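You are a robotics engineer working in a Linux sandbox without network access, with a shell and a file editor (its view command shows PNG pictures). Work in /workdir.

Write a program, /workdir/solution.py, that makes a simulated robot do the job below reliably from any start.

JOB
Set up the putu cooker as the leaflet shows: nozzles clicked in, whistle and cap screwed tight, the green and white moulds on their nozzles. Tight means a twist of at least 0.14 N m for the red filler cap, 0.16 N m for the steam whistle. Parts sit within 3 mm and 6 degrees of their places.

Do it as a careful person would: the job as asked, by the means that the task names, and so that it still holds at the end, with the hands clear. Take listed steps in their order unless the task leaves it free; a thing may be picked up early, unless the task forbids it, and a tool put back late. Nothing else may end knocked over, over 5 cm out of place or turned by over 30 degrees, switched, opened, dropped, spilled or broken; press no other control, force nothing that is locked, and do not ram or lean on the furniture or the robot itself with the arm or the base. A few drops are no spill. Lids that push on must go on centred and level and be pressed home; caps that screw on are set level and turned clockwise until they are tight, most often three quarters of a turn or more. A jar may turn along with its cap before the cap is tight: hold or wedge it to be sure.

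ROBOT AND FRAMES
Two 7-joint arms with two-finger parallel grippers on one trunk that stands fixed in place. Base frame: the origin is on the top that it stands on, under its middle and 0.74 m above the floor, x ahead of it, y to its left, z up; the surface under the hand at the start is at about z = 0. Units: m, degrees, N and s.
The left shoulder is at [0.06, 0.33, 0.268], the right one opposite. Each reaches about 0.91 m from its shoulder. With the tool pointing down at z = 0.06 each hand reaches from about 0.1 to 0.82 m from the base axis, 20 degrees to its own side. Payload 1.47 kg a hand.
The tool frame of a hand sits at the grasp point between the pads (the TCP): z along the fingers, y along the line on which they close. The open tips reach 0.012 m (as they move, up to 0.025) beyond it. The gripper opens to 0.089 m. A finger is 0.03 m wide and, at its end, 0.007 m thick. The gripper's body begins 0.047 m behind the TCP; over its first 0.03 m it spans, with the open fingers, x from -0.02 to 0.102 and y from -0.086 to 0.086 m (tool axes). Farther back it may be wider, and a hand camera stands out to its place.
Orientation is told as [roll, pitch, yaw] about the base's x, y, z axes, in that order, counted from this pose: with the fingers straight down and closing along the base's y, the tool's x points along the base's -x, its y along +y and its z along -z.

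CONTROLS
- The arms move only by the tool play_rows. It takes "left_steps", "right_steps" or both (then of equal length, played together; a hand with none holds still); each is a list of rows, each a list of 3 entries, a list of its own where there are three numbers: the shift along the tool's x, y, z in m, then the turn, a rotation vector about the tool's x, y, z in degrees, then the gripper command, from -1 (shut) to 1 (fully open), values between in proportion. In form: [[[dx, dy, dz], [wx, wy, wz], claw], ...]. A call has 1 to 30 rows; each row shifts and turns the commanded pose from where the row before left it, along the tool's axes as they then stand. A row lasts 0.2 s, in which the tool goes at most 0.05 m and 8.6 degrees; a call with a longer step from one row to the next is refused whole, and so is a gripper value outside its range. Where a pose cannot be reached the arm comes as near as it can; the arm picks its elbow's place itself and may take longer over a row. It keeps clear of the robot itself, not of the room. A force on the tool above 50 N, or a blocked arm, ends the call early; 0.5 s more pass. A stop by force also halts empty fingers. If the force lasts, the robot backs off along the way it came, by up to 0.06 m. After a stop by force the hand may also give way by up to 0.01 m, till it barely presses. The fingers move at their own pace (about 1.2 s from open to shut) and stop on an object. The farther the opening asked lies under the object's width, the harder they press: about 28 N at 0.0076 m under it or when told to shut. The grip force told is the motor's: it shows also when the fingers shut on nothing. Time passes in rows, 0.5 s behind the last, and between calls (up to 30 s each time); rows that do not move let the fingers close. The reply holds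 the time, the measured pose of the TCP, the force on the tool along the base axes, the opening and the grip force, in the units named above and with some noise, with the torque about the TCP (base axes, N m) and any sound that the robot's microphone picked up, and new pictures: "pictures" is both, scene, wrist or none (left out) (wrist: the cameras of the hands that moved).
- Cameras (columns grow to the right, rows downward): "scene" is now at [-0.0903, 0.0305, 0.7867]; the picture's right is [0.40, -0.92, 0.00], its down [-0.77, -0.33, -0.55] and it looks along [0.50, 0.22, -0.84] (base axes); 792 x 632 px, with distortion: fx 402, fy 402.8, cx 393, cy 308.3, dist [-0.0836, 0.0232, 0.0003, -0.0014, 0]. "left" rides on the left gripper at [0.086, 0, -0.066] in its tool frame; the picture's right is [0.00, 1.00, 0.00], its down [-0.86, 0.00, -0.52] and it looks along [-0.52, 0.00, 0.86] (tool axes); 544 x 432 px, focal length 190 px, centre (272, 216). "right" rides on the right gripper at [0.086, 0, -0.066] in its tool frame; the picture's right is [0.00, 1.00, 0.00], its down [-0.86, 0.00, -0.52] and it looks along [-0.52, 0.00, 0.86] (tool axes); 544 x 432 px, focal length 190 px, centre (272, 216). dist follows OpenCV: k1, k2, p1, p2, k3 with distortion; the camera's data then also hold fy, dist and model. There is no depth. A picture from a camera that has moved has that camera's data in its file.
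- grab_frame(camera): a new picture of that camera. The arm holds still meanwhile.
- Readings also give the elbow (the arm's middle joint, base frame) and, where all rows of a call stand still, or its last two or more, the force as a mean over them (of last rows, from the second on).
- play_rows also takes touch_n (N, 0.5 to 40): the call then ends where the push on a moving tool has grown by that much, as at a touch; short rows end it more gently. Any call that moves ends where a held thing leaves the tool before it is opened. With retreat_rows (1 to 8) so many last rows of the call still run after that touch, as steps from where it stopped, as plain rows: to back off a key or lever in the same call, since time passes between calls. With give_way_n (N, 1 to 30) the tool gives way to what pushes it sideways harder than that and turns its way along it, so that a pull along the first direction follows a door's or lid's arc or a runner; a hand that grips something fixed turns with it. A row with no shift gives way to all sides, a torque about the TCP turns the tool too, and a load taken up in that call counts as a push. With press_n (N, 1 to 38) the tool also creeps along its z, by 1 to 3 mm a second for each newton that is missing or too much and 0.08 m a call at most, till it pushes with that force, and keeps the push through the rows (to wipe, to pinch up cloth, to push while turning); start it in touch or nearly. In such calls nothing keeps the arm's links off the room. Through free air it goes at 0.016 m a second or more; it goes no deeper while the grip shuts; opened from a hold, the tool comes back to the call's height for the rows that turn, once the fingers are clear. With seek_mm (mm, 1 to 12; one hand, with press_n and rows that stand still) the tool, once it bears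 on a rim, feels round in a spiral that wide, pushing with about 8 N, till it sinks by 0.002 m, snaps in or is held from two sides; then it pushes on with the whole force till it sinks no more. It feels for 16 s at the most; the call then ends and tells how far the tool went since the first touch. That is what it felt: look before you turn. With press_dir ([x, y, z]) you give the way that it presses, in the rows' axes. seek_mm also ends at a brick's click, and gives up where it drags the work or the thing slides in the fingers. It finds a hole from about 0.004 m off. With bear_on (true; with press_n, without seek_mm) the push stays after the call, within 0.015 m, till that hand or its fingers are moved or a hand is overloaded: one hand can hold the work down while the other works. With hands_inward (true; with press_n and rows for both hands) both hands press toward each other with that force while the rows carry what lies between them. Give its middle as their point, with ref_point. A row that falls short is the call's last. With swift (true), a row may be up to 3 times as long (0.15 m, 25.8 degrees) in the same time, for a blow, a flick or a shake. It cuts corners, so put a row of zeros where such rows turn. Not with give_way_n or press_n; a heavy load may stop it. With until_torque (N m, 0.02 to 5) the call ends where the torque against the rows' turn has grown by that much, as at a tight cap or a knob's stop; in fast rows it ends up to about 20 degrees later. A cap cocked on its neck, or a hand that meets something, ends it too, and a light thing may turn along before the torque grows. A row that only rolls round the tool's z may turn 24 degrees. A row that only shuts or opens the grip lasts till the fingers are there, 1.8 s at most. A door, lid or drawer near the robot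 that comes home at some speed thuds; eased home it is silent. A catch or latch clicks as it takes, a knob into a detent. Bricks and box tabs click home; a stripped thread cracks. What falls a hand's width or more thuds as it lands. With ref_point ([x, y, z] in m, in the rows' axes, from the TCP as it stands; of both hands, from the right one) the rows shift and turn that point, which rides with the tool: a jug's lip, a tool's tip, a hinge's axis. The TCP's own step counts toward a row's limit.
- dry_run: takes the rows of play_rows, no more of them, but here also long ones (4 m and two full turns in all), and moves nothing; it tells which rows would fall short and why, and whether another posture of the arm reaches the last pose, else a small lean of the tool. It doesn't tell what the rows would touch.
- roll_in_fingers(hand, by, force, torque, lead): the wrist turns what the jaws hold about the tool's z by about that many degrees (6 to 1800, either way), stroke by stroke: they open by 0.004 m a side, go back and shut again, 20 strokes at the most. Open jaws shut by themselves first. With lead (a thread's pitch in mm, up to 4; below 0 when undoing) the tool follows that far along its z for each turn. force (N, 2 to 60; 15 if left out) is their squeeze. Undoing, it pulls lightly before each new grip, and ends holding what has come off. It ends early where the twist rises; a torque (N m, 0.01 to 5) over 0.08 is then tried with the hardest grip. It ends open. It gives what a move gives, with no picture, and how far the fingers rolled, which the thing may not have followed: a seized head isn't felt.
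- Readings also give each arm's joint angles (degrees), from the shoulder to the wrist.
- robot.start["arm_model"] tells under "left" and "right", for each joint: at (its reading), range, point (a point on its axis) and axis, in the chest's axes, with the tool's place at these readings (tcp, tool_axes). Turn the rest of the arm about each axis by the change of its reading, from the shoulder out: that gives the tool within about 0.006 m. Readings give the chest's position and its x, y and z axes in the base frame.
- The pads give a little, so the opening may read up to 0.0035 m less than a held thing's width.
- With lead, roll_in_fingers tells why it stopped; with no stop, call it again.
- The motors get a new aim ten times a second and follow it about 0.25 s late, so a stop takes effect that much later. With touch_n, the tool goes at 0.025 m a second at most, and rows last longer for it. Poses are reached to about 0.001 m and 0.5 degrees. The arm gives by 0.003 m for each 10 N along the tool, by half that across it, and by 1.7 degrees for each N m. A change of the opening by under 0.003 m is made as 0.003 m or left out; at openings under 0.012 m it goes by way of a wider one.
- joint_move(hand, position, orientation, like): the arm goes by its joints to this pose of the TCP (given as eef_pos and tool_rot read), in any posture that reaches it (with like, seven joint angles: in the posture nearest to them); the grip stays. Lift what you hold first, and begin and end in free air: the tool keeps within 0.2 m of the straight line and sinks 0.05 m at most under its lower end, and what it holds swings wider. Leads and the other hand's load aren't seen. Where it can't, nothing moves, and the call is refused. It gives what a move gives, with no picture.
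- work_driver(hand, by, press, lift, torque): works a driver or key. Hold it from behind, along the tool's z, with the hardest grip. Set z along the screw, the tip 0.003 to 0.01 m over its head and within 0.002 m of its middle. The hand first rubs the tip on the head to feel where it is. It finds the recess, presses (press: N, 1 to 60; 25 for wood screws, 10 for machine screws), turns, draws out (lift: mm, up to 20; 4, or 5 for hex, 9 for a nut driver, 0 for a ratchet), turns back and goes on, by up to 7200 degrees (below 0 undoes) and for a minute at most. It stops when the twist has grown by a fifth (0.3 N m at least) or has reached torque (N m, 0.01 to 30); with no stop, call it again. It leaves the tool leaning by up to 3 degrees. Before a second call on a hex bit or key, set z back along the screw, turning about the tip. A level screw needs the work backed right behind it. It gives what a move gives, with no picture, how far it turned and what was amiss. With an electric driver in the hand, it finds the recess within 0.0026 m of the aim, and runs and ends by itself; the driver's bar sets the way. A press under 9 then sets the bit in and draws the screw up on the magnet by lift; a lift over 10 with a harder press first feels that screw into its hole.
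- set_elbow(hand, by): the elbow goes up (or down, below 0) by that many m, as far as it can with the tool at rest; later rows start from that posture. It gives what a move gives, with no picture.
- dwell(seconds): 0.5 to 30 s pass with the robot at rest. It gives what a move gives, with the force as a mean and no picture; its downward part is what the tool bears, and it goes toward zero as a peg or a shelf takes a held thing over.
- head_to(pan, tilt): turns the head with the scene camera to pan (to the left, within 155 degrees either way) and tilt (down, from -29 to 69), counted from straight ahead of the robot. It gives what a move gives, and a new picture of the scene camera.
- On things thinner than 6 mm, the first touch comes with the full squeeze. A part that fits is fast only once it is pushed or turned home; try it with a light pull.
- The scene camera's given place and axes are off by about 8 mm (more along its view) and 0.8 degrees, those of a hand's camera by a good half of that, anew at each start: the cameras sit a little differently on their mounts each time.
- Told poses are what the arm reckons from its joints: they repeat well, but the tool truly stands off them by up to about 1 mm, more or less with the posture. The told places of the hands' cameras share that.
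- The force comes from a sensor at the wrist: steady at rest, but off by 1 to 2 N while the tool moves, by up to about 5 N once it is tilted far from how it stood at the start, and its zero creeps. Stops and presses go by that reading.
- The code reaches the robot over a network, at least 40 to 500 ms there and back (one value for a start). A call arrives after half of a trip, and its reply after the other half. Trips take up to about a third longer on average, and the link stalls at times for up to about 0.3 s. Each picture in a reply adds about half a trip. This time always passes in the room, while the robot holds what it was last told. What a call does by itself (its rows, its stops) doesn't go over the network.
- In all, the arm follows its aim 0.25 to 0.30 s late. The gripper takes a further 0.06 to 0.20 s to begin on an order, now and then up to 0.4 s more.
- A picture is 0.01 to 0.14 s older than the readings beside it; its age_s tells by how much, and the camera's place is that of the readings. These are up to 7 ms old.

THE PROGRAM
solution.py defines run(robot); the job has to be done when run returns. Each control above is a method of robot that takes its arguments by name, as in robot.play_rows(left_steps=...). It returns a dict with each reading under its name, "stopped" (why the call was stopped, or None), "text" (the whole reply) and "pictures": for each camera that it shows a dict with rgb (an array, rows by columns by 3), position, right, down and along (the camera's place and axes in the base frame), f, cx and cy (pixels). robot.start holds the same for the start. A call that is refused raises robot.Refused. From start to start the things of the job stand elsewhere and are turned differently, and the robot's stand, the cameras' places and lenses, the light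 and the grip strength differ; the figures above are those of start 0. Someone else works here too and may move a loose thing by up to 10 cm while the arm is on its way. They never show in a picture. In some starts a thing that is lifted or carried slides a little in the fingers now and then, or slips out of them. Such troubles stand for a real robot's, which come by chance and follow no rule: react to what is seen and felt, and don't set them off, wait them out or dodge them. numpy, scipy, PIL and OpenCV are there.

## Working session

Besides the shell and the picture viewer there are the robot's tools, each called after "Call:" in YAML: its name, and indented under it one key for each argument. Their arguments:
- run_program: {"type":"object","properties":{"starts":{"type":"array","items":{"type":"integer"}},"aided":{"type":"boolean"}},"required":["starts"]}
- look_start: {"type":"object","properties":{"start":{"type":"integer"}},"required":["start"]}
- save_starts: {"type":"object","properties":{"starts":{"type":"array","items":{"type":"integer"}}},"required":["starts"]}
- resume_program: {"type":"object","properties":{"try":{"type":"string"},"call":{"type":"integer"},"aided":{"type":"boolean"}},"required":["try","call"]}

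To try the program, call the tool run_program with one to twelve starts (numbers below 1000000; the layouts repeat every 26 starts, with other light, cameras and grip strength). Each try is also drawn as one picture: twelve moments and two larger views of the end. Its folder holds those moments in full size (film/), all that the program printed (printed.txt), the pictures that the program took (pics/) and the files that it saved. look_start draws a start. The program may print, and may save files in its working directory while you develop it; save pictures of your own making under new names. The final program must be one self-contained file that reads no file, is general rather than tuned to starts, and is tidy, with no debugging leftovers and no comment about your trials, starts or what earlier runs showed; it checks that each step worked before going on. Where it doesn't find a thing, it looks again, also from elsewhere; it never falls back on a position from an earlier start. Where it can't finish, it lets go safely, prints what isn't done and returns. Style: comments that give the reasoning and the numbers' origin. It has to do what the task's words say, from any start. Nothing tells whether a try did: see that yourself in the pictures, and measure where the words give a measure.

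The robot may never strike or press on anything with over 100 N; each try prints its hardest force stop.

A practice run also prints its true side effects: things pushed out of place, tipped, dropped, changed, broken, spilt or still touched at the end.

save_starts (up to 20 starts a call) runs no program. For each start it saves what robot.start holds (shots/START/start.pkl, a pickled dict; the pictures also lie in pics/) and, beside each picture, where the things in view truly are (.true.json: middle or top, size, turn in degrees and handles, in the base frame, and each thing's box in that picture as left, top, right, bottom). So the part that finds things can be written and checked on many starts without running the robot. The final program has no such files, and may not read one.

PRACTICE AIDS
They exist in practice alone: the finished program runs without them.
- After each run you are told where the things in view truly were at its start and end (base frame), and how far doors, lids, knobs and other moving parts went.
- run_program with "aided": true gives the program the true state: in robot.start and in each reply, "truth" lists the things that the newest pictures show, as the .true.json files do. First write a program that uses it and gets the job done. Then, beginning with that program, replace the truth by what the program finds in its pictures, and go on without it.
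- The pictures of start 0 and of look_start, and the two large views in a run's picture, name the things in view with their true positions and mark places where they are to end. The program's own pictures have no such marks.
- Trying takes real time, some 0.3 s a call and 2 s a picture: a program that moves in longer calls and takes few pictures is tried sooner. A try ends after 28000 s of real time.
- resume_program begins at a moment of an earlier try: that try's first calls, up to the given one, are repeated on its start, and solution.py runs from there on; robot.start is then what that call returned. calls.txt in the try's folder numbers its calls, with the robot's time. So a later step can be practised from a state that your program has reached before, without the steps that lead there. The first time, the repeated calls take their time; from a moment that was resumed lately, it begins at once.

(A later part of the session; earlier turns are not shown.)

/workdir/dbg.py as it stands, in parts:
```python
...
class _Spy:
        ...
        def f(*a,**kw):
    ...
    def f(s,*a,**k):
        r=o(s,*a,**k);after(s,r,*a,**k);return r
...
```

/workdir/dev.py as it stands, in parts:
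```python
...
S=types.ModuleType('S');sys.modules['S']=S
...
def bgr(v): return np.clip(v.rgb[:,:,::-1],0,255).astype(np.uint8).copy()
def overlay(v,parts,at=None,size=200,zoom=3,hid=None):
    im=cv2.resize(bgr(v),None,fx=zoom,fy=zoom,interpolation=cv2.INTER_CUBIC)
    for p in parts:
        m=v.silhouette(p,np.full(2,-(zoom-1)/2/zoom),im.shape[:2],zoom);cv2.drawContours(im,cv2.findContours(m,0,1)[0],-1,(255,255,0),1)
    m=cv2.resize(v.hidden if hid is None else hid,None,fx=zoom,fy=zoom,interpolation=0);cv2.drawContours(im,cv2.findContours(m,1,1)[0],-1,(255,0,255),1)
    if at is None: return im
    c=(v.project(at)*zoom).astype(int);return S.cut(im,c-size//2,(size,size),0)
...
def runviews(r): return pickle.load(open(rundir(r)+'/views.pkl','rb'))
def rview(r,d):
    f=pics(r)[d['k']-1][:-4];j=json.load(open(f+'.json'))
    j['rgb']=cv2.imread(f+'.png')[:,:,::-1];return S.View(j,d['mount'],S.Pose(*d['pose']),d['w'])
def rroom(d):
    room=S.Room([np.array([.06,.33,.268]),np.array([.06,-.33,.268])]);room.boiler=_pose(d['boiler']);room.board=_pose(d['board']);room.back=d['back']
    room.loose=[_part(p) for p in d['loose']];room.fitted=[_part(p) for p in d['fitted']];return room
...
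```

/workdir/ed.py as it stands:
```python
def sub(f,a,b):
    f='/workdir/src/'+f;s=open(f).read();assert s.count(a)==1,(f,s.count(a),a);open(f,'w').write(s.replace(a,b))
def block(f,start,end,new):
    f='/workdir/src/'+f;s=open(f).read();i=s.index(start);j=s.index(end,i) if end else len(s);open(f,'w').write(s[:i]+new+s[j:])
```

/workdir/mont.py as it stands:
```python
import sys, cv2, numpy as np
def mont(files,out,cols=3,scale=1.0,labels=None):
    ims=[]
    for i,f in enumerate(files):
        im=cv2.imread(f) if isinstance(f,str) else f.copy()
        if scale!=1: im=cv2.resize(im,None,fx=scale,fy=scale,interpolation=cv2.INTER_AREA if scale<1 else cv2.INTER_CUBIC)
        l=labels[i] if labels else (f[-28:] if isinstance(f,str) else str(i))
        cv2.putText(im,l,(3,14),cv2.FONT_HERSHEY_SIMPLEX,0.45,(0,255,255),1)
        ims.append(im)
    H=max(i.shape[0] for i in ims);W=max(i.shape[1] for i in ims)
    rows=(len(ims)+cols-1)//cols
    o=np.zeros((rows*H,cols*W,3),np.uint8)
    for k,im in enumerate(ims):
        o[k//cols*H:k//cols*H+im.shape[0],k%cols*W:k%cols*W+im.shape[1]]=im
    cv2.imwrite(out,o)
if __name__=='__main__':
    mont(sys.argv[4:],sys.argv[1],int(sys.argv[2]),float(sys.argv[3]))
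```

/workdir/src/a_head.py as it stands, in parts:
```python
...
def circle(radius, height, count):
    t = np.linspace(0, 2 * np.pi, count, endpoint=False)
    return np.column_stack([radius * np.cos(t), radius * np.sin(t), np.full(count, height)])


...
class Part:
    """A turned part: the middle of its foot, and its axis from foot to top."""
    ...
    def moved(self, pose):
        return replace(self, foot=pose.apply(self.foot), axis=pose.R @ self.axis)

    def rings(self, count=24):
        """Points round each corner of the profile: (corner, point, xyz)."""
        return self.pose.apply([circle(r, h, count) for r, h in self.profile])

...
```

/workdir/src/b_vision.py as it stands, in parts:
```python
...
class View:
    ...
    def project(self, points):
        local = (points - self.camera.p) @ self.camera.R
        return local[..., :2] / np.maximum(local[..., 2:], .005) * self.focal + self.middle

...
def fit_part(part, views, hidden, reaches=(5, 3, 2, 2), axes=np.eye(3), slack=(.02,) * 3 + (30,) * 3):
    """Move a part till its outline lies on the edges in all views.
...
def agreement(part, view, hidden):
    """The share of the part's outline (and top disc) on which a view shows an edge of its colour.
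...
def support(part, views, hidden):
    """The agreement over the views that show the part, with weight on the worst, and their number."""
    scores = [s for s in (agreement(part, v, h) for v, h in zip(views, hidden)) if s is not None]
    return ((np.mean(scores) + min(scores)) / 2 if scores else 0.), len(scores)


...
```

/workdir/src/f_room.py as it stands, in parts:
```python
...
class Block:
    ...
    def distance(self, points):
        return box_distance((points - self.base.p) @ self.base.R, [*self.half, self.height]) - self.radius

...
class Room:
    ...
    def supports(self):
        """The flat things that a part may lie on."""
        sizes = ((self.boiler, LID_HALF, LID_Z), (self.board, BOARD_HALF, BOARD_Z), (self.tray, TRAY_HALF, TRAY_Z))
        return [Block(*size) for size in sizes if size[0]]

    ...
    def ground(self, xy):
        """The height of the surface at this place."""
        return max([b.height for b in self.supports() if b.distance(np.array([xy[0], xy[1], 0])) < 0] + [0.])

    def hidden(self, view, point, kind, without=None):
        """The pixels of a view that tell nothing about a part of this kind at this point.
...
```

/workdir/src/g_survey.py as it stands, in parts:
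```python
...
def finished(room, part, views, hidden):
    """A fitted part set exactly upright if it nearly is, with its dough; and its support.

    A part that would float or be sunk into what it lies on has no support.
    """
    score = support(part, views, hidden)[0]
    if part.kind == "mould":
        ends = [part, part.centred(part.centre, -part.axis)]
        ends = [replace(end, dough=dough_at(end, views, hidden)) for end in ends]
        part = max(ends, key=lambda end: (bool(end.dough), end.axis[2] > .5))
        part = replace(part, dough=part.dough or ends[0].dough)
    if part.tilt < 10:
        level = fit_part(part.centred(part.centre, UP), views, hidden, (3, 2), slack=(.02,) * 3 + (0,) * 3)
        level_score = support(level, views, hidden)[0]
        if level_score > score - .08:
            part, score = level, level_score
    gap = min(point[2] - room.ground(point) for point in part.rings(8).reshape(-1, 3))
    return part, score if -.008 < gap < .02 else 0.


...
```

Call:
run_program:
  starts: [2,3,5,6,7,12]
  aided: true

```text
start 2: the program ran to its end; ended at 1959 s after 1042 calls; force stops 1, the hardest at 50 N; side effects: none; picture: runs/026_start2/film.png
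truly, at the start (base frame, m): putu boiler middle [0.344, 0.082, 0.052], turned -93.0 degrees; bamboo mould of green dough middle [0.383, -0.127, 0.042], turned -91.0 degrees; bamboo mould of white dough middle [0.463, -0.129, 0.042], turned -91.0 degrees; bamboo mould of white dough middle [0.461, -0.209, 0.042], turned -91.0 degrees; bamboo mould of green dough middle [0.381, -0.207, 0.042], turned -91.0 degrees; steam nozzle middle [0.336, 0.276, 0.029], turned 94.0 degrees; steam nozzle middle [0.237, 0.369, 0.029], turned 165.0 degrees; steam nozzle middle [0.203, 0.258, 0.029], turned 65.0 degrees; red filler cap middle [0.486, 0.438, 0.017], turned -71.0 degrees; steam whistle middle [0.455, 0.26, 0.021], turned -35.0 degrees; packed snack box middle [0.651, 0.35, 0.229], turned -90.0 degrees; packed snack box middle [0.661, 0.348, 0.174], turned -92.0 degrees; packed snack box middle [0.655, 0.546, 0.174], turned -87.0 degrees; nozzle board middle [0.335, 0.375, 0.012], turned -90.0 degrees; packed snack box middle [0.66, 0.404, 0.028], turned -92.0 degrees; leaflet middle [0.642, -0.075, 0.133], turned -94.0 degrees
truly, at the end (base frame, m): putu boiler middle [0.344, 0.082, 0.052], turned -93.0 degrees; bamboo mould of green dough middle [0.385, 0.08, 0.14], turned -121.0 degrees; bamboo mould of white dough middle [0.389, 0.151, 0.14], turned -76.0 degrees; bamboo mould of white dough middle [0.305, 0.085, 0.14], turned 44.0 degrees; bamboo mould of green dough middle [0.309, 0.156, 0.14], turned 43.0 degrees; steam nozzle middle [0.388, 0.152, 0.106], turned -131.0 degrees; steam nozzle middle [0.308, 0.156, 0.106], turned 60.0 degrees; steam nozzle middle [0.384, 0.08, 0.106], turned 172.0 degrees; steam nozzle middle [0.304, 0.085, 0.106], turned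 76.0 degrees; red filler cap middle [0.298, 0.013, 0.094], turned 82.0 degrees; steam whistle middle [0.385, 0.008, 0.121], turned 143.0 degrees; red checked towel middle [0.101, -0.582, 0.023], its own corners [[0.197, -0.528, 0.01], [0.129, -0.606, 0.001], [0.009, -0.67, 0.001], [0.134, -0.528, 0.02]], 20% lying open
cap: as it now sits in the fingers, the hand has no room; trying again
whistle: it doesn't show on its station; trying again
nozzle: it doesn't stay in sight; trying again
nozzle: it doesn't stay in sight; trying again
nozzle: it doesn't stay in sight; trying again

start 3: the program ran to its end; ended at 5609 s after 3691 calls; force stops 0; side effects: none; picture: runs/026_start3/film.png
truly, at the start (base frame, m): putu boiler middle [0.377, 0.14, 0.052], turned -93.0 degrees; bamboo mould of green dough middle [0.378, -0.105, 0.042], turned -81.0 degrees; bamboo mould of white dough middle [0.457, -0.092, 0.042], turned -81.0 degrees; bamboo mould of white dough middle [0.469, -0.171, 0.042], turned -81.0 degrees; bamboo mould of green dough middle [0.39, -0.184, 0.042], turned -81.0 degrees; steam nozzle middle [0.189, 0.526, 0.019], turned 124.0 degrees; steam nozzle middle [0.303, 0.399, 0.027], turned -11.0 degrees; steam nozzle middle [0.41, 0.438, 0.029], turned -96.0 degrees; steam nozzle middle [0.287, 0.536, 0.029], turned -61.0 degrees; red filler cap middle [0.458, 0.312, 0.019], turned 170.0 degrees; steam whistle middle [0.487, 0.361, 0.017], turned -46.0 degrees; leaflet middle [0.648, 0.014, 0.133], turned -91.0 degrees; mould tray middle [0.424, -0.138, 0.007], turned -81.0 degrees; packed snack box middle [0.651, 0.4, 0.229], turned -90.0 degrees
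truly, at the end (base frame, m): putu boiler middle [0.377, 0.14, 0.052], turned -93.0 degrees; bamboo mould of green dough middle [0.417, 0.138, 0.14], turned 145.0 degrees; bamboo mould of white dough middle [0.421, 0.21, 0.141], turned -80.0 degrees; bamboo mould of white dough middle [0.469, -0.171, 0.042], turned -81.0 degrees; bamboo mould of green dough middle [0.34, 0.215, 0.14], turned 55.0 degrees; steam nozzle middle [0.189, 0.526, 0.019], turned 124.0 degrees; steam nozzle middle [0.421, 0.21, 0.106], turned -86.0 degrees; steam nozzle middle [0.417, 0.138, 0.106], turned 9.0 degrees; steam nozzle middle [0.341, 0.214, 0.106], turned -150.0 degrees; red filler cap middle [0.331, 0.071, 0.094], turned -43.0 degrees; steam whistle middle [0.418, 0.066, 0.121], turned -55.0 degrees; red checked towel middle [0.101, -0.532, 0.023], its own corners [[0.197, -0.478, 0.01], [0.129, -0.556, 0.001], [0.009, -0.62, 0.001], [0.134, -0.478, 0.02]], 20% lying open
whistle: it doesn't show on its station; trying again
nozzle: it isn't to be seen anywhere on the top; trying again
nozzle: it isn't to be seen anywhere on the top; trying again
nozzle: it isn't to be seen anywhere on the top; trying again
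nozzle: it isn't to be seen anywhere on the top; trying again
nozzle: it isn't to be seen anywhere on the top; trying again
nozzle: it isn't to be seen anywhere on the top; trying again
nozzle: it isn't to be seen anywhere on the top; trying again
nozzle: it isn't to be seen anywhere on the top; trying again
nozzle: it isn't to be seen anywhere on the top; trying again
nozzle: it isn't to be seen anywhere on the top; trying again
nozzle: it isn't to be seen anywhere on the top; trying again
nozzle: it isn't to be seen anywhere on the top; trying again
nozzle: it isn't to be seen anywhere on the top; trying again
nozzle: it isn't to be seen anywhere on the top; trying again
nozzle: it isn't to be seen anywhere on the top; trying again
nozzle: it isn't to be seen anywhere on the top; trying again
nozzle: it isn't to be seen anywhere on the top; trying again
nozzle: it isn't to be seen anywhere on the top; trying again
nozzle: it isn't to be seen anywhere on the top; trying again
nozzle: it isn't to be seen anywhere on the top; trying again
nozzle: it isn't to be seen anywhere on the top; trying again
nozzle: it isn't to be seen anywhere on the top; trying again
nozzle: it isn't to be seen anywhere on the top; trying again
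nozzle: it isn't to be seen anywhere on the top; trying again
not done: the nozzle at [ 0.   -0.04] from the boiler's middle
not done: the white mould at [ 0.   -0.04] from the boiler's middle

start 5: the program ran to its end; ended at 1462 s after 637 calls; force stops 0; side effects: none; picture: runs/026_start5/film.png
truly, at the start (base frame, m): putu boiler middle [0.341, 0.04, 0.052], turned -22.0 degrees; bamboo mould of green dough middle [0.398, -0.163, 0.042], turned -93.0 degrees; bamboo mould of white dough middle [0.478, -0.167, 0.042], turned -93.0 degrees; bamboo mould of white dough middle [0.474, -0.247, 0.042], turned -93.0 degrees; bamboo mould of green dough middle [0.394, -0.242, 0.042], turned -93.0 degrees; steam nozzle middle [0.278, 0.262, 0.029], turned 42.0 degrees; steam nozzle middle [0.347, 0.22, 0.029], turned -101.0 degrees; steam nozzle middle [0.429, 0.437, 0.029], turned -111.0 degrees; steam nozzle middle [0.374, 0.302, 0.029], turned -172.0 degrees; red filler cap middle [0.46, 0.357, 0.019], turned 43.0 degrees; steam whistle middle [0.183, 0.34, 0.019], turned -179.0 degrees; packed snack box middle [0.651, 0.3, 0.229], turned -90.0 degrees; packed snack box middle [0.661, 0.298, 0.174], turned -92.0 degrees; packed snack box middle [0.654, 0.496, 0.174], turned -87.0 degrees; nozzle board middle [0.324, 0.321, 0.012], turned -93.0 degrees; packed snack box middle [0.66, 0.354, 0.028], turned -92.0 degrees
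truly, at the end (base frame, m): putu boiler middle [0.341, 0.04, 0.052], turned -22.0 degrees; bamboo mould of green dough middle [0.356, 0.077, 0.14], turned -138.0 degrees; bamboo mould of white dough middle [0.29, 0.104, 0.14], turned 42.0 degrees; bamboo mould of white dough middle [0.325, 0.003, 0.14], turned 117.0 degrees; bamboo mould of green dough middle [0.259, 0.03, 0.14], turned 102.0 degrees; steam nozzle middle [0.356, 0.077, 0.106], turned 132.0 degrees; steam nozzle middle [0.289, 0.104, 0.106], turned 111.0 degrees; steam nozzle middle [0.326, 0.003, 0.106], turned 147.0 degrees; steam nozzle middle [0.259, 0.03, 0.106], turned -7.0 degrees; red filler cap middle [0.392, -0.026, 0.094], turned 148.0 degrees; steam whistle middle [0.424, 0.054, 0.121], turned 55.0 degrees; red checked towel middle [0.101, -0.631, 0.023], its own corners [[0.197, -0.578, 0.01], [0.129, -0.656, 0.001], [0.009, -0.72, 0.001], [0.134, -0.578, 0.02]], 20% lying open

start 6: the program ran to its end; ended at 1241 s after 615 calls; force stops 0; side effects: none; picture: runs/026_start6/film.png
truly, at the start (base frame, m): putu boiler middle [0.345, 0.131, 0.052], turned -88.0 degrees; bamboo mould of green dough middle [0.381, -0.092, 0.042], turned -80.0 degrees; bamboo mould of white dough middle [0.459, -0.078, 0.042], turned -80.0 degrees; bamboo mould of white dough middle [0.474, -0.157, 0.042], turned -80.0 degrees; bamboo mould of green dough middle [0.395, -0.171, 0.042], turned -80.0 degrees; steam nozzle middle [0.389, 0.544, 0.029], turned -131.0 degrees; steam nozzle middle [0.32, 0.315, 0.029], turned 125.0 degrees; steam nozzle middle [0.288, 0.446, 0.029], turned 158.0 degrees; steam nozzle middle [0.45, 0.408, 0.029], turned 65.0 degrees;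 red filler cap middle [0.422, 0.338, 0.019], turned -111.0 degrees; steam whistle middle [0.464, 0.479, 0.021], turned 111.0 degrees; leaflet middle [0.65, -0.02, 0.133], turned -91.0 degrees; packed snack box middle [0.651, 0.4, 0.229], turned -90.0 degrees; nozzle board middle [0.335, 0.425, 0.012], turned -90.0 degrees; mould tray middle [0.427, -0.125, 0.007], turned -80.0 degrees; packed snack box middle [0.661, 0.398, 0.174], turned -92.0 degrees
truly, at the end (base frame, m): putu boiler middle [0.345, 0.131, 0.052], turned -88.0 degrees; bamboo mould of green dough middle [0.386, 0.133, 0.14], turned -125.0 degrees; bamboo mould of white dough middle [0.383, 0.205, 0.141], turned 10.0 degrees; bamboo mould of white dough middle [0.305, 0.13, 0.14], turned 149.0 degrees; bamboo mould of green dough middle [0.302, 0.202, 0.14], turned 55.0 degrees; steam nozzle middle [0.306, 0.129, 0.106], turned 48.0 degrees; steam nozzle middle [0.382, 0.205, 0.106], turned -84.0 degrees; steam nozzle middle [0.302, 0.201, 0.106], turned -81.0 degrees; steam nozzle middle [0.385, 0.133, 0.106], turned 111.0 degrees; red filler cap middle [0.307, 0.057, 0.094], turned 24.0 degrees; steam whistle middle [0.394, 0.061, 0.121], turned -55.0 degrees; red checked towel middle [0.101, -0.532, 0.023], its own corners [[0.197, -0.478, 0.01], [0.129, -0.556, 0.001], [0.009, -0.62, 0.001], [0.134, -0.478, 0.02]], 20% lying open
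whistle: it doesn't show on its station; trying again

start 7: the program ran to its end; ended at 1207 s after 543 calls; force stops 0; side effects: none; picture: runs/026_start7/film.png
truly, at the start (base frame, m): putu boiler middle [0.368, 0.095, 0.052], turned -85.0 degrees; bamboo mould of green dough middle [0.383, -0.133, 0.042], turned -83.0 degrees; bamboo mould of white dough middle [0.462, -0.124, 0.042], turned -83.0 degrees; bamboo mould of white dough middle [0.472, -0.203, 0.042], turned -83.0 degrees; bamboo mould of green dough middle [0.393, -0.213, 0.042], turned -83.0 degrees; steam nozzle middle [0.299, 0.3, 0.029], turned -114.0 degrees; steam nozzle middle [0.238, 0.254, 0.029], turned -93.0 degrees; steam nozzle middle [0.184, 0.425, 0.019], turned -125.0 degrees; steam nozzle middle [0.317, 0.499, 0.029], turned 53.0 degrees; red filler cap middle [0.419, 0.474, 0.019], turned 92.0 degrees; steam whistle middle [0.434, 0.283, 0.021], turned 126.0 degrees; mould tray middle [0.427, -0.168, 0.007], turned -83.0 degrees; leaflet middle [0.642, 0.0, 0.133], turned -89.0 degrees; packed snack box middle [0.651, 0.35, 0.229], turned -90.0 degrees; nozzle board middle [0.335, 0.375, 0.012], turned -90.0 degrees; packed snack box middle [0.661, 0.348, 0.174], turned -92.0 degrees
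truly, at the end (base frame, m): putu boiler middle [0.368, 0.095, 0.052], turned -86.0 degrees; bamboo mould of green dough middle [0.408, 0.098, 0.14], turned -113.0 degrees; bamboo mould of white dough middle [0.403, 0.169, 0.14], turned -72.0 degrees; bamboo mould of white dough middle [0.328, 0.091, 0.14], turned 148.0 degrees; bamboo mould of green dough middle [0.322, 0.164, 0.14], turned 53.0 degrees; steam nozzle middle [0.408, 0.098, 0.106], turned 52.0 degrees; steam nozzle middle [0.402, 0.169, 0.106], turned 21.0 degrees; steam nozzle middle [0.323, 0.163, 0.106], turned -96.0 degrees; steam nozzle middle [0.328, 0.092, 0.106], turned 22.0 degrees; red filler cap middle [0.332, 0.02, 0.094], turned -131.0 degrees; steam whistle middle [0.418, 0.026, 0.121], turned -96.0 degrees; red checked towel middle [0.101, -0.582, 0.023], its own corners [[0.197, -0.528, 0.01], [0.129, -0.606, 0.001], [0.009, -0.67, 0.001], [0.134, -0.528, 0.02]], 20% lying open
nozzle: it slipped out of the fingers; trying again

start 12: the program ran to its end; ended at 1161 s after 578 calls; force stops 0; side effects: none; picture: runs/026_start12/film.png
truly, at the start (base frame, m): putu boiler middle [0.39, 0.049, 0.052], turned -90.0 degrees; bamboo mould of green dough middle [0.386, -0.178, 0.042], turned -93.0 degrees; bamboo mould of white dough middle [0.465, -0.182, 0.042], turned -93.0 degrees; bamboo mould of white dough middle [0.461, -0.262, 0.042], turned -93.0 degrees; bamboo mould of green dough middle [0.381, -0.258, 0.042], turned -93.0 degrees; steam nozzle middle [0.425, 0.367, 0.029], turned 14.0 degrees; steam nozzle middle [0.359, 0.239, 0.029], turned -8.0 degrees; steam nozzle middle [0.302, 0.32, 0.027], turned 33.0 degrees; steam nozzle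 middle [0.178, 0.419, 0.019], turned 49.0 degrees; red filler cap middle [0.498, 0.276, 0.017], turned 56.0 degrees; steam whistle middle [0.375, 0.304, 0.021], turned -97.0 degrees; packed snack box middle [0.651, 0.3, 0.229], turned -90.0 degrees; packed snack box middle [0.661, 0.298, 0.174], turned -92.0 degrees; nozzle board middle [0.342, 0.335, 0.012], turned -85.0 degrees; packed snack box middle [0.654, 0.496, 0.174], turned -87.0 degrees; leaflet middle [0.655, -0.105, 0.133], turned -90.0 degrees
truly, at the end (base frame, m): putu boiler middle [0.39, 0.047, 0.052], turned -90.0 degrees; bamboo mould of green dough middle [0.43, 0.047, 0.14], turned 147.0 degrees; bamboo mould of white dough middle [0.431, 0.12, 0.14], turned -77.0 degrees; bamboo mould of white dough middle [0.35, 0.046, 0.14], turned 132.0 degrees; bamboo mould of green dough middle [0.349, 0.119, 0.14], turned 42.0 degrees; steam nozzle middle [0.35, 0.119, 0.106], turned 119.0 degrees; steam nozzle middle [0.43, 0.119, 0.106], turned 159.0 degrees; steam nozzle middle [0.43, 0.048, 0.106], turned 110.0 degrees; steam nozzle middle [0.35, 0.047, 0.106], turned 155.0 degrees; red filler cap middle [0.349, -0.025, 0.094], turned -161.0 degrees; steam whistle middle [0.436, -0.024, 0.121], turned -84.0 degrees; red checked towel middle [0.101, -0.631, 0.023], its own corners [[0.197, -0.578, 0.01], [0.129, -0.656, 0.001], [0.009, -0.72, 0.001], [0.134, -0.578, 0.02]], 20% lying open
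```

```bash
cd /workdir
cut -c1-230 runs/026_start2/log.txt | grep -v "touch\| rolled" | head -70
```

```text
[26 p9 42s] calibrate left True [ 0.001  -0.0013 -0.0057 -0.0109 -0.0004 -0.0005]
[35 p13 66s] survey B[0.3446 0.0823] -93.43 err[0.6 0.3] back 0.547 tray [ 0.422  -0.1669  0.    ] 9 [('green mould', [0.381, -0.206, 0.04], 0), ('green mould', [0.383, -0.126, 0.041], 0), ('white mould', [0.463, -0.128, 0.041], 0
[47 p16 88s] found cap [0.4851 0.438  0.0177] 30 err[-0.9 -0.   0.7] tilt 30.1/30
[61 p17 114s]  closed left w 0.0364 pitch -40 cost 1.0 lean 10 [-18.  11.   3. 143.   7.  17. 159.]
[67 p18 122s]  sight () True score 0.86 dfoot [1.3 0.  0.6] dpitch -5.3 err[ 0.7  1.3 -0.5] tilt 5.5/0 B[0.3453 0.0828] -93.77 err[1.3 0.8]
[68 p18 124s] SETBACK cap as it now sits in the fingers, the hand has no room @ ['deliver', 'set_on']
[74 p19 134s]  sight () True score 0.88 dfoot [1.1 0.1 0.7] dpitch -5.3 err[ 0.2  1.1 -1. ] tilt 0.4/6 B[0.3445 0.0821] -93.32 err[0.5 0.1]
[85 p21 151s]  inspect cap 0.0932 score 0.94 err[ 0.8 -0.   0.4] tilt 0.0/0 B[0.3451 0.0823] -93.46 err[1.1 0.3]
[116 p24 294s]  inspect cap 0.0859 score 0.99 err[0.3 0.2 0.1] tilt 0.0/0 B[0.3448 0.0824] -93.63 err[0.8 0.4]
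[129 p27 316s] found whistle [0.4557 0.2607 0.0216] 99 err[0.7 0.7 0.6] tilt 98.7/99
[136 p28 332s]  closed left w 0.0269 pitch -100 cost 0.35 lean 1 [  4.   4.   4. 148.   1.  27. 148.]
[145 p28 352s]  relayed [0.4177 0.4224 0.0226] 95
[155 p31 366s] found whistle [0.4224 0.4226 0.0212] 96 err[0.4 0.6 0.2] tilt 96.1/96
[168 p32 390s]  closed left w 0.016 pitch -20 cost 1.37 lean 76 [ -47.   46.    2.  108.   44.   94. -160.]
[176 p33 405s]  sight () True score None dfoot [-0.8 -0.1  0.2] dpitch 0.7 err[-0.2  0.3  0.2] tilt 0.7/0 B[0.3442 0.0828] -93.61 err[0.2 0.8]
[185 p35 418s]  inspect whistle 0.0959 score 0.9 err[0.3 0.2 0.8] tilt 0.0/0 B[0.3448 0.083 ] -93.70 err[0.8 1. ]
[225 p38 595s] SETBACK whistle it doesn't show on its station @ ['inspect']
[230 p40 604s]  inspect whistle 0.0924 score 0.92 err[1.2 0.1 1.3] tilt 0.0/0 B[0.3448 0.0829] -93.71 err[0.8 0.9]
[246 p43 647s]  inspect whistle 0.092 score 0.91 err[ 0.9 -0.   0.9] tilt 0.0/0 B[0.3446 0.0828] -93.82 err[0.6 0.8]
[256 p46 662s] found nozzle [0.3363 0.2761 0.029 ] 0 err[ 0.3  0.1 -0. ] tilt 0.0/0
[263 p47 676s]  closed left w 0.0227 pitch 0 cost 0.33 lean 0 [  9. -15.   2. 167.   1.  28. 115.]
[268 p48 685s]  sight () True score 0.91 dfoot [-0.6 -0.2 -0.3] dpitch -0.6 err[ 0.8  1.4 -0.5] tilt 0.7/0 B[0.3439 0.0827] -93.68 err[-0.1  0.7]
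[278 p50 703s]  inspect nozzle 0.0927 score 0.89 err[0.5 0.8 0.5] tilt 0.0/1 B[0.3439 0.0825] -93.70 err[-0.1  0.5]
[287 p51 726s]    heard snap play_rows
[294 p53 738s]  inspect nozzle 0.0874 score 0.89 err[ 0.6 -0.1  0.2] tilt 0.0/0 B[0.3441 0.0826] -93.66 err[0.1 0.6]
[304 p56 752s] found nozzle [0.2037 0.2583 0.0291] 0 err[0.7 0.3 0.1] tilt 0.0/0
[314 p57 772s]  closed left w 0.0227 pitch 20 cost 0.74 lean 20 [ 43. -33.   3. 178. -16.  51. 147.]
[321 p58 785s]  sight () True score 0.79 dfoot [ 0.5 -0.1  0.2] dpitch -2.6 err[ 0.8  0.1 -0.2] tilt 2.5/2 B[0.345  0.0828] -93.60 err[1.  0.8]
[332 p60 805s]  inspect nozzle 0.0926 score 0.9 err[0.  0.1 0.4] tilt 0.0/0 B[0.3441 0.0826] -93.67 err[0.1 0.6]
[340 p61 825s]    heard snap play_rows
[340 p61 825s]    STOPPED play_rows stopped in row 16 (left hand): the force on the tool passed its limit at 50 N (the readings are from after the stop); the commanded pose is now the measured one
[346 p63 834s]  inspect nozzle 0.0876 score 0.88 err[0.1 0.2 0.4] tilt 0.0/0 B[0.3442 0.0828] -93.70 err[0.2 0.8]
[354 p66 846s] found nozzle [0.2371 0.3688 0.0299] 0 err[ 0.1 -0.2  0.9] tilt 0.0/0
[362 p67 865s]  closed left w 0.0232 pitch -10 cost 0.48 lean 10 [-18. -33.   0. 177.   7.  45.  22.]
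[366 p68 870s]  sight () True score 0.66 dfoot [-0.1  0.  -0. ] dpitch -0.5 err[-0.4  0.4  0.1] tilt 0.5/1 B[0.3441 0.0825] -93.72 err[0.1 0.5]
[377 p70 890s]  inspect nozzle 0.091 score 0.73 err[ 0.   0.3 -1.2] tilt 0.0/4 B[0.3443 0.0818] -93.71 err[ 0.3 -0.2]
[384 p71 906s]    heard snap play_rows
[390 p73 914s]  inspect nozzle 0.0877 score 0.74 err[ 1.  -0.4  0.5] tilt 0.0/0 B[0.3442 0.0822] -93.76 err[0.2 0.2]
[417 p85 954s]  searched [('green mould', [0.381, -0.206, 0.04], 0), ('green mould', [0.383, -0.126, 0.041], 0), ('white mould', [0.463, -0.128, 0.041], 0), ('white mould', [0.461, -0.208, 0.041], 0), ('nozzle', [0.185, 0.488, 0.0
[450 p100 1005s]  searched [('green mould', [0.381, -0.206, 0.04], 0), ('green mould', [0.383, -0.126, 0.041], 0), ('white mould', [0.463, -0.128, 0.041], 0), ('white mould', [0.461, -0.208, 0.041], 0), ('nozzle', [0.186, 0.485, 0
[483 p115 1056s]  searched [('green mould', [0.381, -0.206, 0.04], 0), ('green mould', [0.383, -0.126, 0.041], 0), ('white mould', [0.463, -0.128, 0.041], 0), ('white mould', [0.461, -0.208, 0.041], 0), ('nozzle', [0.186, 0.486, 0
[516 p130 1108s]  searched [('green mould', [0.381, -0.206, 0.04], 0), ('green mould', [0.383, -0.126, 0.041], 0), ('white mould', [0.463, -0.128, 0.041], 0), ('white mould', [0.461, -0.208, 0.041], 0), ('nozzle', [0.186, 0.486, 0
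[524 p133 1120s] SETBACK nozzle it doesn't stay in sight @ ['pick_up', 'find']
[549 p145 1160s]  searched [('green mould', [0.381, -0.206, 0.04], 0), ('green mould', [0.383, -0.126, 0.041], 0), ('white mould', [0.463, -0.128, 0.041], 0), ('white mould', [0.461, -0.208, 0.041], 0), ('nozzle', [0.186, 0.486, 0
[582 p160 1210s]  searched [('green mould', [0.381, -0.206, 0.04], 0), ('green mould', [0.383, -0.126, 0.041], 0), ('white mould', [0.463, -0.128, 0.041], 0), ('white mould', [0.461, -0.208, 0.041], 0), ('nozzle', [0.186, 0.486, 0
[613 p175 1258s]  searched [('green mould', [0.381, -0.206, 0.04], 0), ('green mould', [0.383, -0.126, 0.041], 0), ('white mould', [0.463, -0.128, 0.041], 0), ('white mould', [0.461, -0.208, 0.041], 0), ('nozzle', [0.186, 0.486, 0
[645 p190 1308s]  searched [('green mould', [0.381, -0.206, 0.04], 0), ('green mould', [0.383, -0.126, 0.041], 0), ('white mould', [0.463, -0.128, 0.041], 0), ('white mould', [0.461, -0.208, 0.041], 0), ('nozzle', [0.186, 0.485, 0
[652 p193 1318s] SETBACK nozzle it doesn't stay in sight @ ['pick_up', 'find']
[677 p205 1357s]  searched [('green mould', [0.381, -0.206, 0.04], 0), ('green mould', [0.383, -0.126, 0.041], 0), ('white mould', [0.463, -0.128, 0.041], 0), ('white mould', [0.461, -0.208, 0.041], 0), ('nozzle', [0.186, 0.486, 0
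[711 p220 1410s]  searched [('green mould', [0.381, -0.206, 0.04], 0), ('green mould', [0.383, -0.126, 0.041], 0), ('white mould', [0.463, -0.128, 0.041], 0), ('white mould', [0.461, -0.208, 0.041], 0), ('whistle', [0.184, 0.482, 
[744 p235 1460s]  searched [('green mould', [0.381, -0.206, 0.04], 0), ('green mould', [0.383, -0.126, 0.041], 0), ('white mould', [0.463, -0.128, 0.041], 0), ('white mould', [0.461, -0.208, 0.041], 0), ('nozzle', [0.186, 0.485, 0
[775 p250 1509s]  searched [('green mould', [0.381, -0.206, 0.04], 0), ('green mould', [0.383, -0.126, 0.041], 0), ('white mould', [0.463, -0.128, 0.041], 0), ('white mould', [0.461, -0.208, 0.041], 0), ('nozzle', [0.186, 0.486, 0
[783 p253 1521s] SETBACK nozzle it doesn't stay in sight @ ['pick_up', 'find']
[809 p265 1562s]  searched [('green mould', [0.381, -0.206, 0.04], 0), ('green mould', [0.383, -0.126, 0.041], 0), ('white mould', [0.463, -0.128, 0.041], 0), ('white mould', [0.461, -0.208, 0.041], 0), ('nozzle', [0.186, 0.486, 0
[843 p280 1615s]  searched [('green mould', [0.381, -0.206, 0.04], 0), ('green mould', [0.383, -0.126, 0.041], 0), ('white mould', [0.463, -0.128, 0.041], 0), ('white mould', [0.461, -0.208, 0.041], 0), ('nozzle', [0.186, 0.486, 0
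[850 p283 1626s] found nozzle [0.1859 0.486  0.0189] 0 err[-0.1  0.  -0.1] tilt 0.0/0
[858 p284 1642s]  closed left w 0.0232 pitch 10 cost 0.71 lean 10 [ -57.  -27.   -0.  176.   12.   38. -142.]
[864 p285 1653s]  sight () True score 0.92 dfoot [-0.2  0.1 -0.3] dpitch -0.0 err[-0.   0.3  0.2] tilt 0.2/1 B[0.3443 0.0824] -93.69 err[0.3 0.4]
[873 p287 1668s]  inspect nozzle 0.0919 score 0.89 err[0.5 0.8 0.7] tilt 0.0/1 B[0.3444 0.0822] -93.68 err[0.4 0.2]
[879 p288 1682s]    heard snap play_rows
[885 p290 1692s]  inspect nozzle 0.0874 score 0.73 err[ 0.7 -0.1  0.2] tilt 0.0/0 B[0.3446 0.0824] -93.63 err[0.6 0.4]
[897 p293 1710s] found white mould [ 0.4637 -0.1284  0.0404] 0 err[ 0.7  0.6 -1.6] tilt 0.0/0
[905 p294 1726s]  closed left w 0.0347 pitch 0 cost 0.14 lean 0 [ 47.  37.   2.  91.  -2.  51. -85.]
[910 p295 1734s]  sight () True score 0.93 dfoot [ 0.2  0.  -0.6] dpitch -0.5 err[ 0.3  0.3 -2.2] tilt 0.5/0 B[0.3443 0.0824] -93.61 err[0.3 0.4]
[919 p297 1750s]  inspect white mould 0.1031 score 0.95 err[ 0.4  0.4 -1.6] tilt 0.0/0 B[0.3445 0.0824] -93.97 err[0.5 0.4]
[927 p300 1761s] found green mould [ 0.3837 -0.1263  0.0403] 0 err[ 0.7  0.7 -1.7] tilt 0.0/0
[934 p301 1774s]  closed left w 0.0347 pitch 0 cost 0.14 lean 0 [ 53.  28.   2. 106.  -1.  46. -49.]
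[938 p302 1779s]  sight () True score 0.95 dfoot [ 0.  -0.  -0.3] dpitch -0.5 err[ 0.4  0.6 -1.6] tilt 0.5/0 B[0.3447 0.0825] -93.70 err[0.7 0.5]
[947 p304 1795s]  inspect green mould 0.103 score 0.98 err[-0.1  0.1 -1.7] tilt 0.0/0 B[0.345  0.0828] -93.88 err[1.  0.8]
[955 p307 1806s] found green mould [ 0.382  -0.2065  0.0405] 0 err[ 1.   0.5 -1.5] tilt 0.0/0
```

```bash
cd /workdir && cat > t18.py <<'EOF'
from dev import *
r=sys.argv[1];V=runviews(r);lo,hi=int(sys.argv[2]),int(sys.argv[3]);at=np.array(eval(sys.argv[4]))
ims=[]
for d in V:
    if lo<=d['k']<=hi:
        v=rview(r,d);room=rroom(d);im=bgr(v)
        hid=room.hidden(v,at,'nozzle',S.Part('nozzle',at-[0,0,.019],S.UP));cv2.drawContours(im,cv2.findContours(hid,1,1)[0],-1,(255,0,255),1)
        cv2.circle(im,tuple(v.project(at).astype(int).tolist()),30,(0,255,0),1);cv2.putText(im,f"{d['k']} {d['by'][-3:]}",(5,20),0,.5,(0,0,255),1);ims.append(im)
while len(ims)%3: ims.append(0*ims[0])
cv2.imwrite('m.png',np.vstack([np.hstack(ims[i:i+3]) for i in range(0,len(ims),3)]))
EOF
python3 t18.py 026_start2 82 90 "[.186,.486,.019]"
```

```text
(no output)
```

View /workdir/m.png

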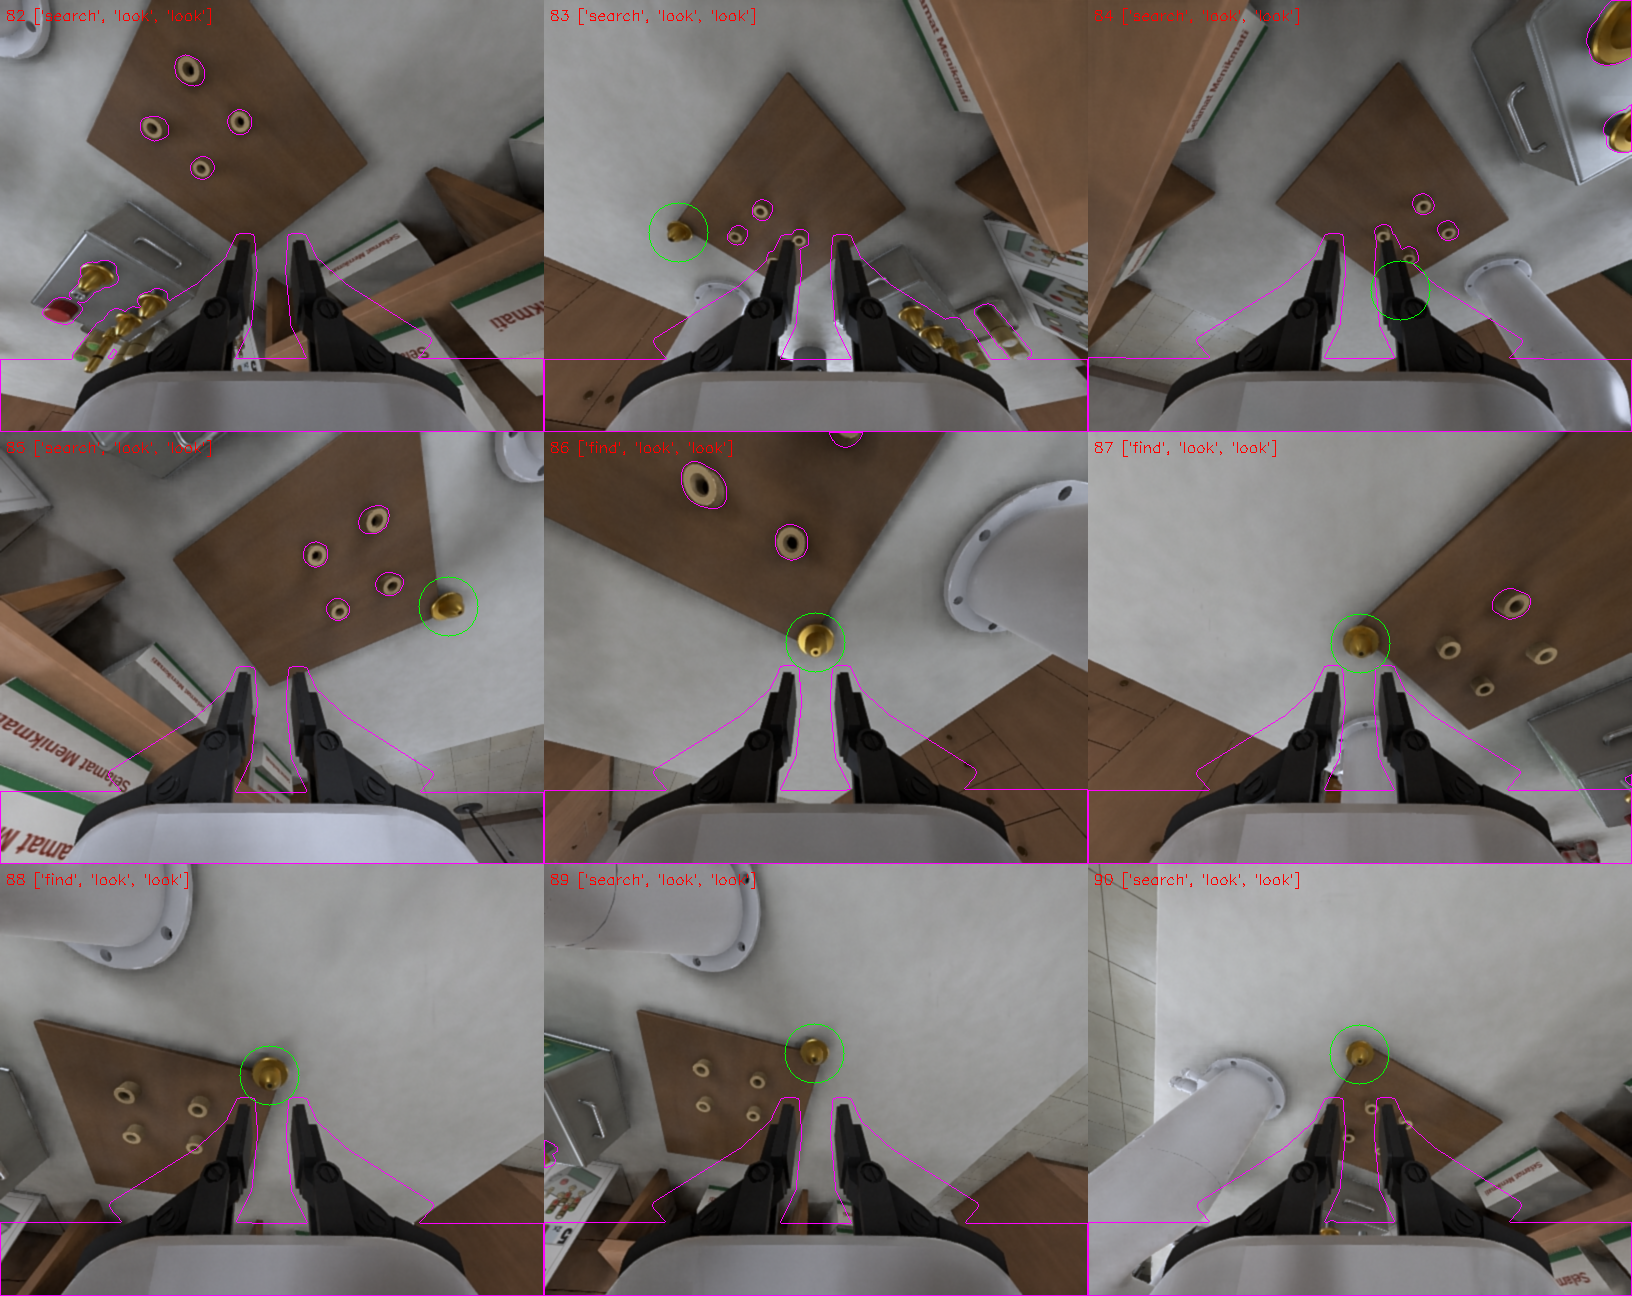

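```bash
cd /workdir && cat > t19.py <<'EOF'
from dev import *
r='026_start2';V=[d for d in runviews(r) if 86<=d['k']<=88];vs=[rview(r,d) for d in V];room=rroom(V[-1])
p=[p for p in room.loose if p.kind=='nozzle'][0];print(p.centre,p.tilt,room.board.p,room.board.yaw)
hid=[room.hidden(v,p.centre,p.kind,p) for v in vs];f=S.fit_part(p,vs,hid);print(f.centre,f.tilt,S.support(f,vs,hid),S.finished(room,f,vs,hid)[1])
pts=f.rings(8).reshape(-1,3);print(min(q[2]-room.ground(q) for q in pts),min(b.distance(pts).min() for b in room.supports()))
r='026_start3';V=runviews(r);print([(d['k'],d['by'][-3]) for d in V if d['by'][-3]=='search'][:5])
EOF
python3 t19.py; grep -n "survey" runs/026_start3/log.txt | cut -c1-700; grep -A1 -B3 "show on its" runs/026_start{2,3,6}/log.txt | cut -c1-200
```

```text
[0.1853 0.4877 0.0183] 0.0 [0.335  0.3742 0.    ] -90.00000000000003
[0.1861 0.4858 0.0186] 0.28656084942669163 (np.float64(0.8507775192841149), 3) 0.0
-0.010180119630706988 -0.00018563619685299515
[(73, 'search'), (74, 'search'), (75, 'search'), (76, 'search'), (77, 'search')]
2:[35 p13 59s] survey B[0.377  0.1402] -92.93 err[-0.   0.2] back 0.551 tray [ 0.4231 -0.137   0.    ] 9 [('green mould', [0.377, -0.104, 0.041], 0), ('white mould', [0.469, -0.17, 0.043], 0), ('green mould', [0.39, -0.183, 0.042], 0), ('white mould', [0.456, -0.092, 0.041], 0), ('whistle', [0.487, 0.36, 0.017], 112), ('cap', [0.458, 0.312, 0.018], 0), ('nozzle', [0.303, 0.398, 0.027], 33), ('nozzle', [0.287, 0.536, 0.029], 0), ('nozzle', [0.409, 0.437, 0.029], 0)]
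runs/026_start2/log.txt-[185 p35 418s]  inspect whistle 0.0959 score 0.9 err[0.3 0.2 0.8] tilt 0.0/0 B[0.3448 0.083 ] -93.70 err[0.8 1. ]
runs/026_start2/log.txt-[215 p36 568s]  rolled 1101 1 [0.3848 0.0081 0.1192] True
runs/026_start2/log.txt-[217 p36 583s]  rolled 1 1 [0.3848 0.008  0.1191] True
runs/026_start2/log.txt:[225 p38 595s] SETBACK whistle it doesn't show on its station @ ['inspect']
runs/026_start2/log.txt-[230 p40 604s]  inspect whistle 0.0924 score 0.92 err[1.2 0.1 1.3] tilt 0.0/0 B[0.3448 0.0829] -93.71 err[0.8 0.9]
--
runs/026_start3/log.txt-[185 p34 387s]  inspect whistle 0.0963 score 0.92 err[0.2 0.2 1.2] tilt 0.0/0 B[0.3771 0.1406] -93.20 err[0.1 0.6]
runs/026_start3/log.txt-[212 p35 523s]  rolled 1062 62 [0.4174 0.0659 0.1193] True
runs/026_start3/log.txt-[214 p35 539s]  rolled 1 1 [0.418  0.0655 0.1192] True
runs/026_start3/log.txt:[224 p37 551s] SETBACK whistle it doesn't show on its station @ ['inspect']
runs/026_start3/log.txt-[231 p39 562s]  inspect whistle 0.0924 score 0.94 err[-0.2 -0.4  1.3] tilt 0.0/0 B[0.3769 0.1401] -93.32 err[-0.1  0.1]
--
runs/026_start6/log.txt-[203 p31 404s]  inspect whistle 0.096 score 0.95 err[-0.2  0.4  0.9] tilt 0.0/0 B[0.3452 0.1311] -87.25 err[0.2 0.1]
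runs/026_start6/log.txt-[230 p32 542s]  rolled 1062 62 [0.3937 0.0614 0.1182] True
runs/026_start6/log.txt-[232 p32 557s]  rolled 1 1 [0.3942 0.0616 0.1189] True
runs/026_start6/log.txt:[240 p34 570s] SETBACK whistle it doesn't show on its station @ ['inspect']
runs/026_start6/log.txt-[245 p36 577s]  inspect whistle 0.0928 score 0.88 err[-0.1  0.2  1.7] tilt 0.0/0 B[0.3453 0.131 ] -87.26 err[ 0.3 -0. ]
```

```bash
cd /workdir && cat > /tmp/e3.py <<'EOF'
from ed import *
sub('g_survey.py','''    gap = min(point[2] - room.ground(point) for point in part.rings(8).reshape(-1, 3))
''','''    points = part.rings(8)
    gap = np.min([points[..., 2]] + [block.distance(points) for block in room.supports()])
''')
EOF
python3 /tmp/e3.py; cat > t20.py <<'EOF'
from dev import *
ims=[]
for r,k in (('026_start2',38),('026_start3',37),('026_start6',34)):
    V=[d for d in runviews(r) if k-1<=d['k']<=k];vs=[rview(r,d) for d in V];room=rroom(runviews(r)[k])
    p=rroom(V[-1]).fitted[-1].moved(room.boiler);room.fitted=rroom(V[-1]).fitted
    hid=[room.hidden(v,p.centre,p.kind,p) for v in vs];f=S.fit_part(p,vs,hid,slack=(.002,.002,.02,0,0,0));print(p.foot,f.foot,[S.agreement(f,v,h) for v,h in zip(vs,hid)])
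    ims+=[overlay(v,[f],f.centre,400,4,h) for v,h in zip(vs,hid)]
cv2.imwrite('m.png',np.vstack([np.hstack(ims[::2]),np.hstack(ims[1::2])]))
EOF
python3 t20.py
```

```text
[0.3894 0.002  0.0917] [0.3891 0.0023 0.0836] [0.6585355905386118, 0.11604526156470889]
[0.422  0.0598 0.0921] [0.4188 0.0651 0.0917] [0.7559292657034737, 0.8949380385137238]
[0.3981 0.0553 0.0919] [0.3977 0.0565 0.0848] [0.7153557671440972, 0.19209041070500646]
```

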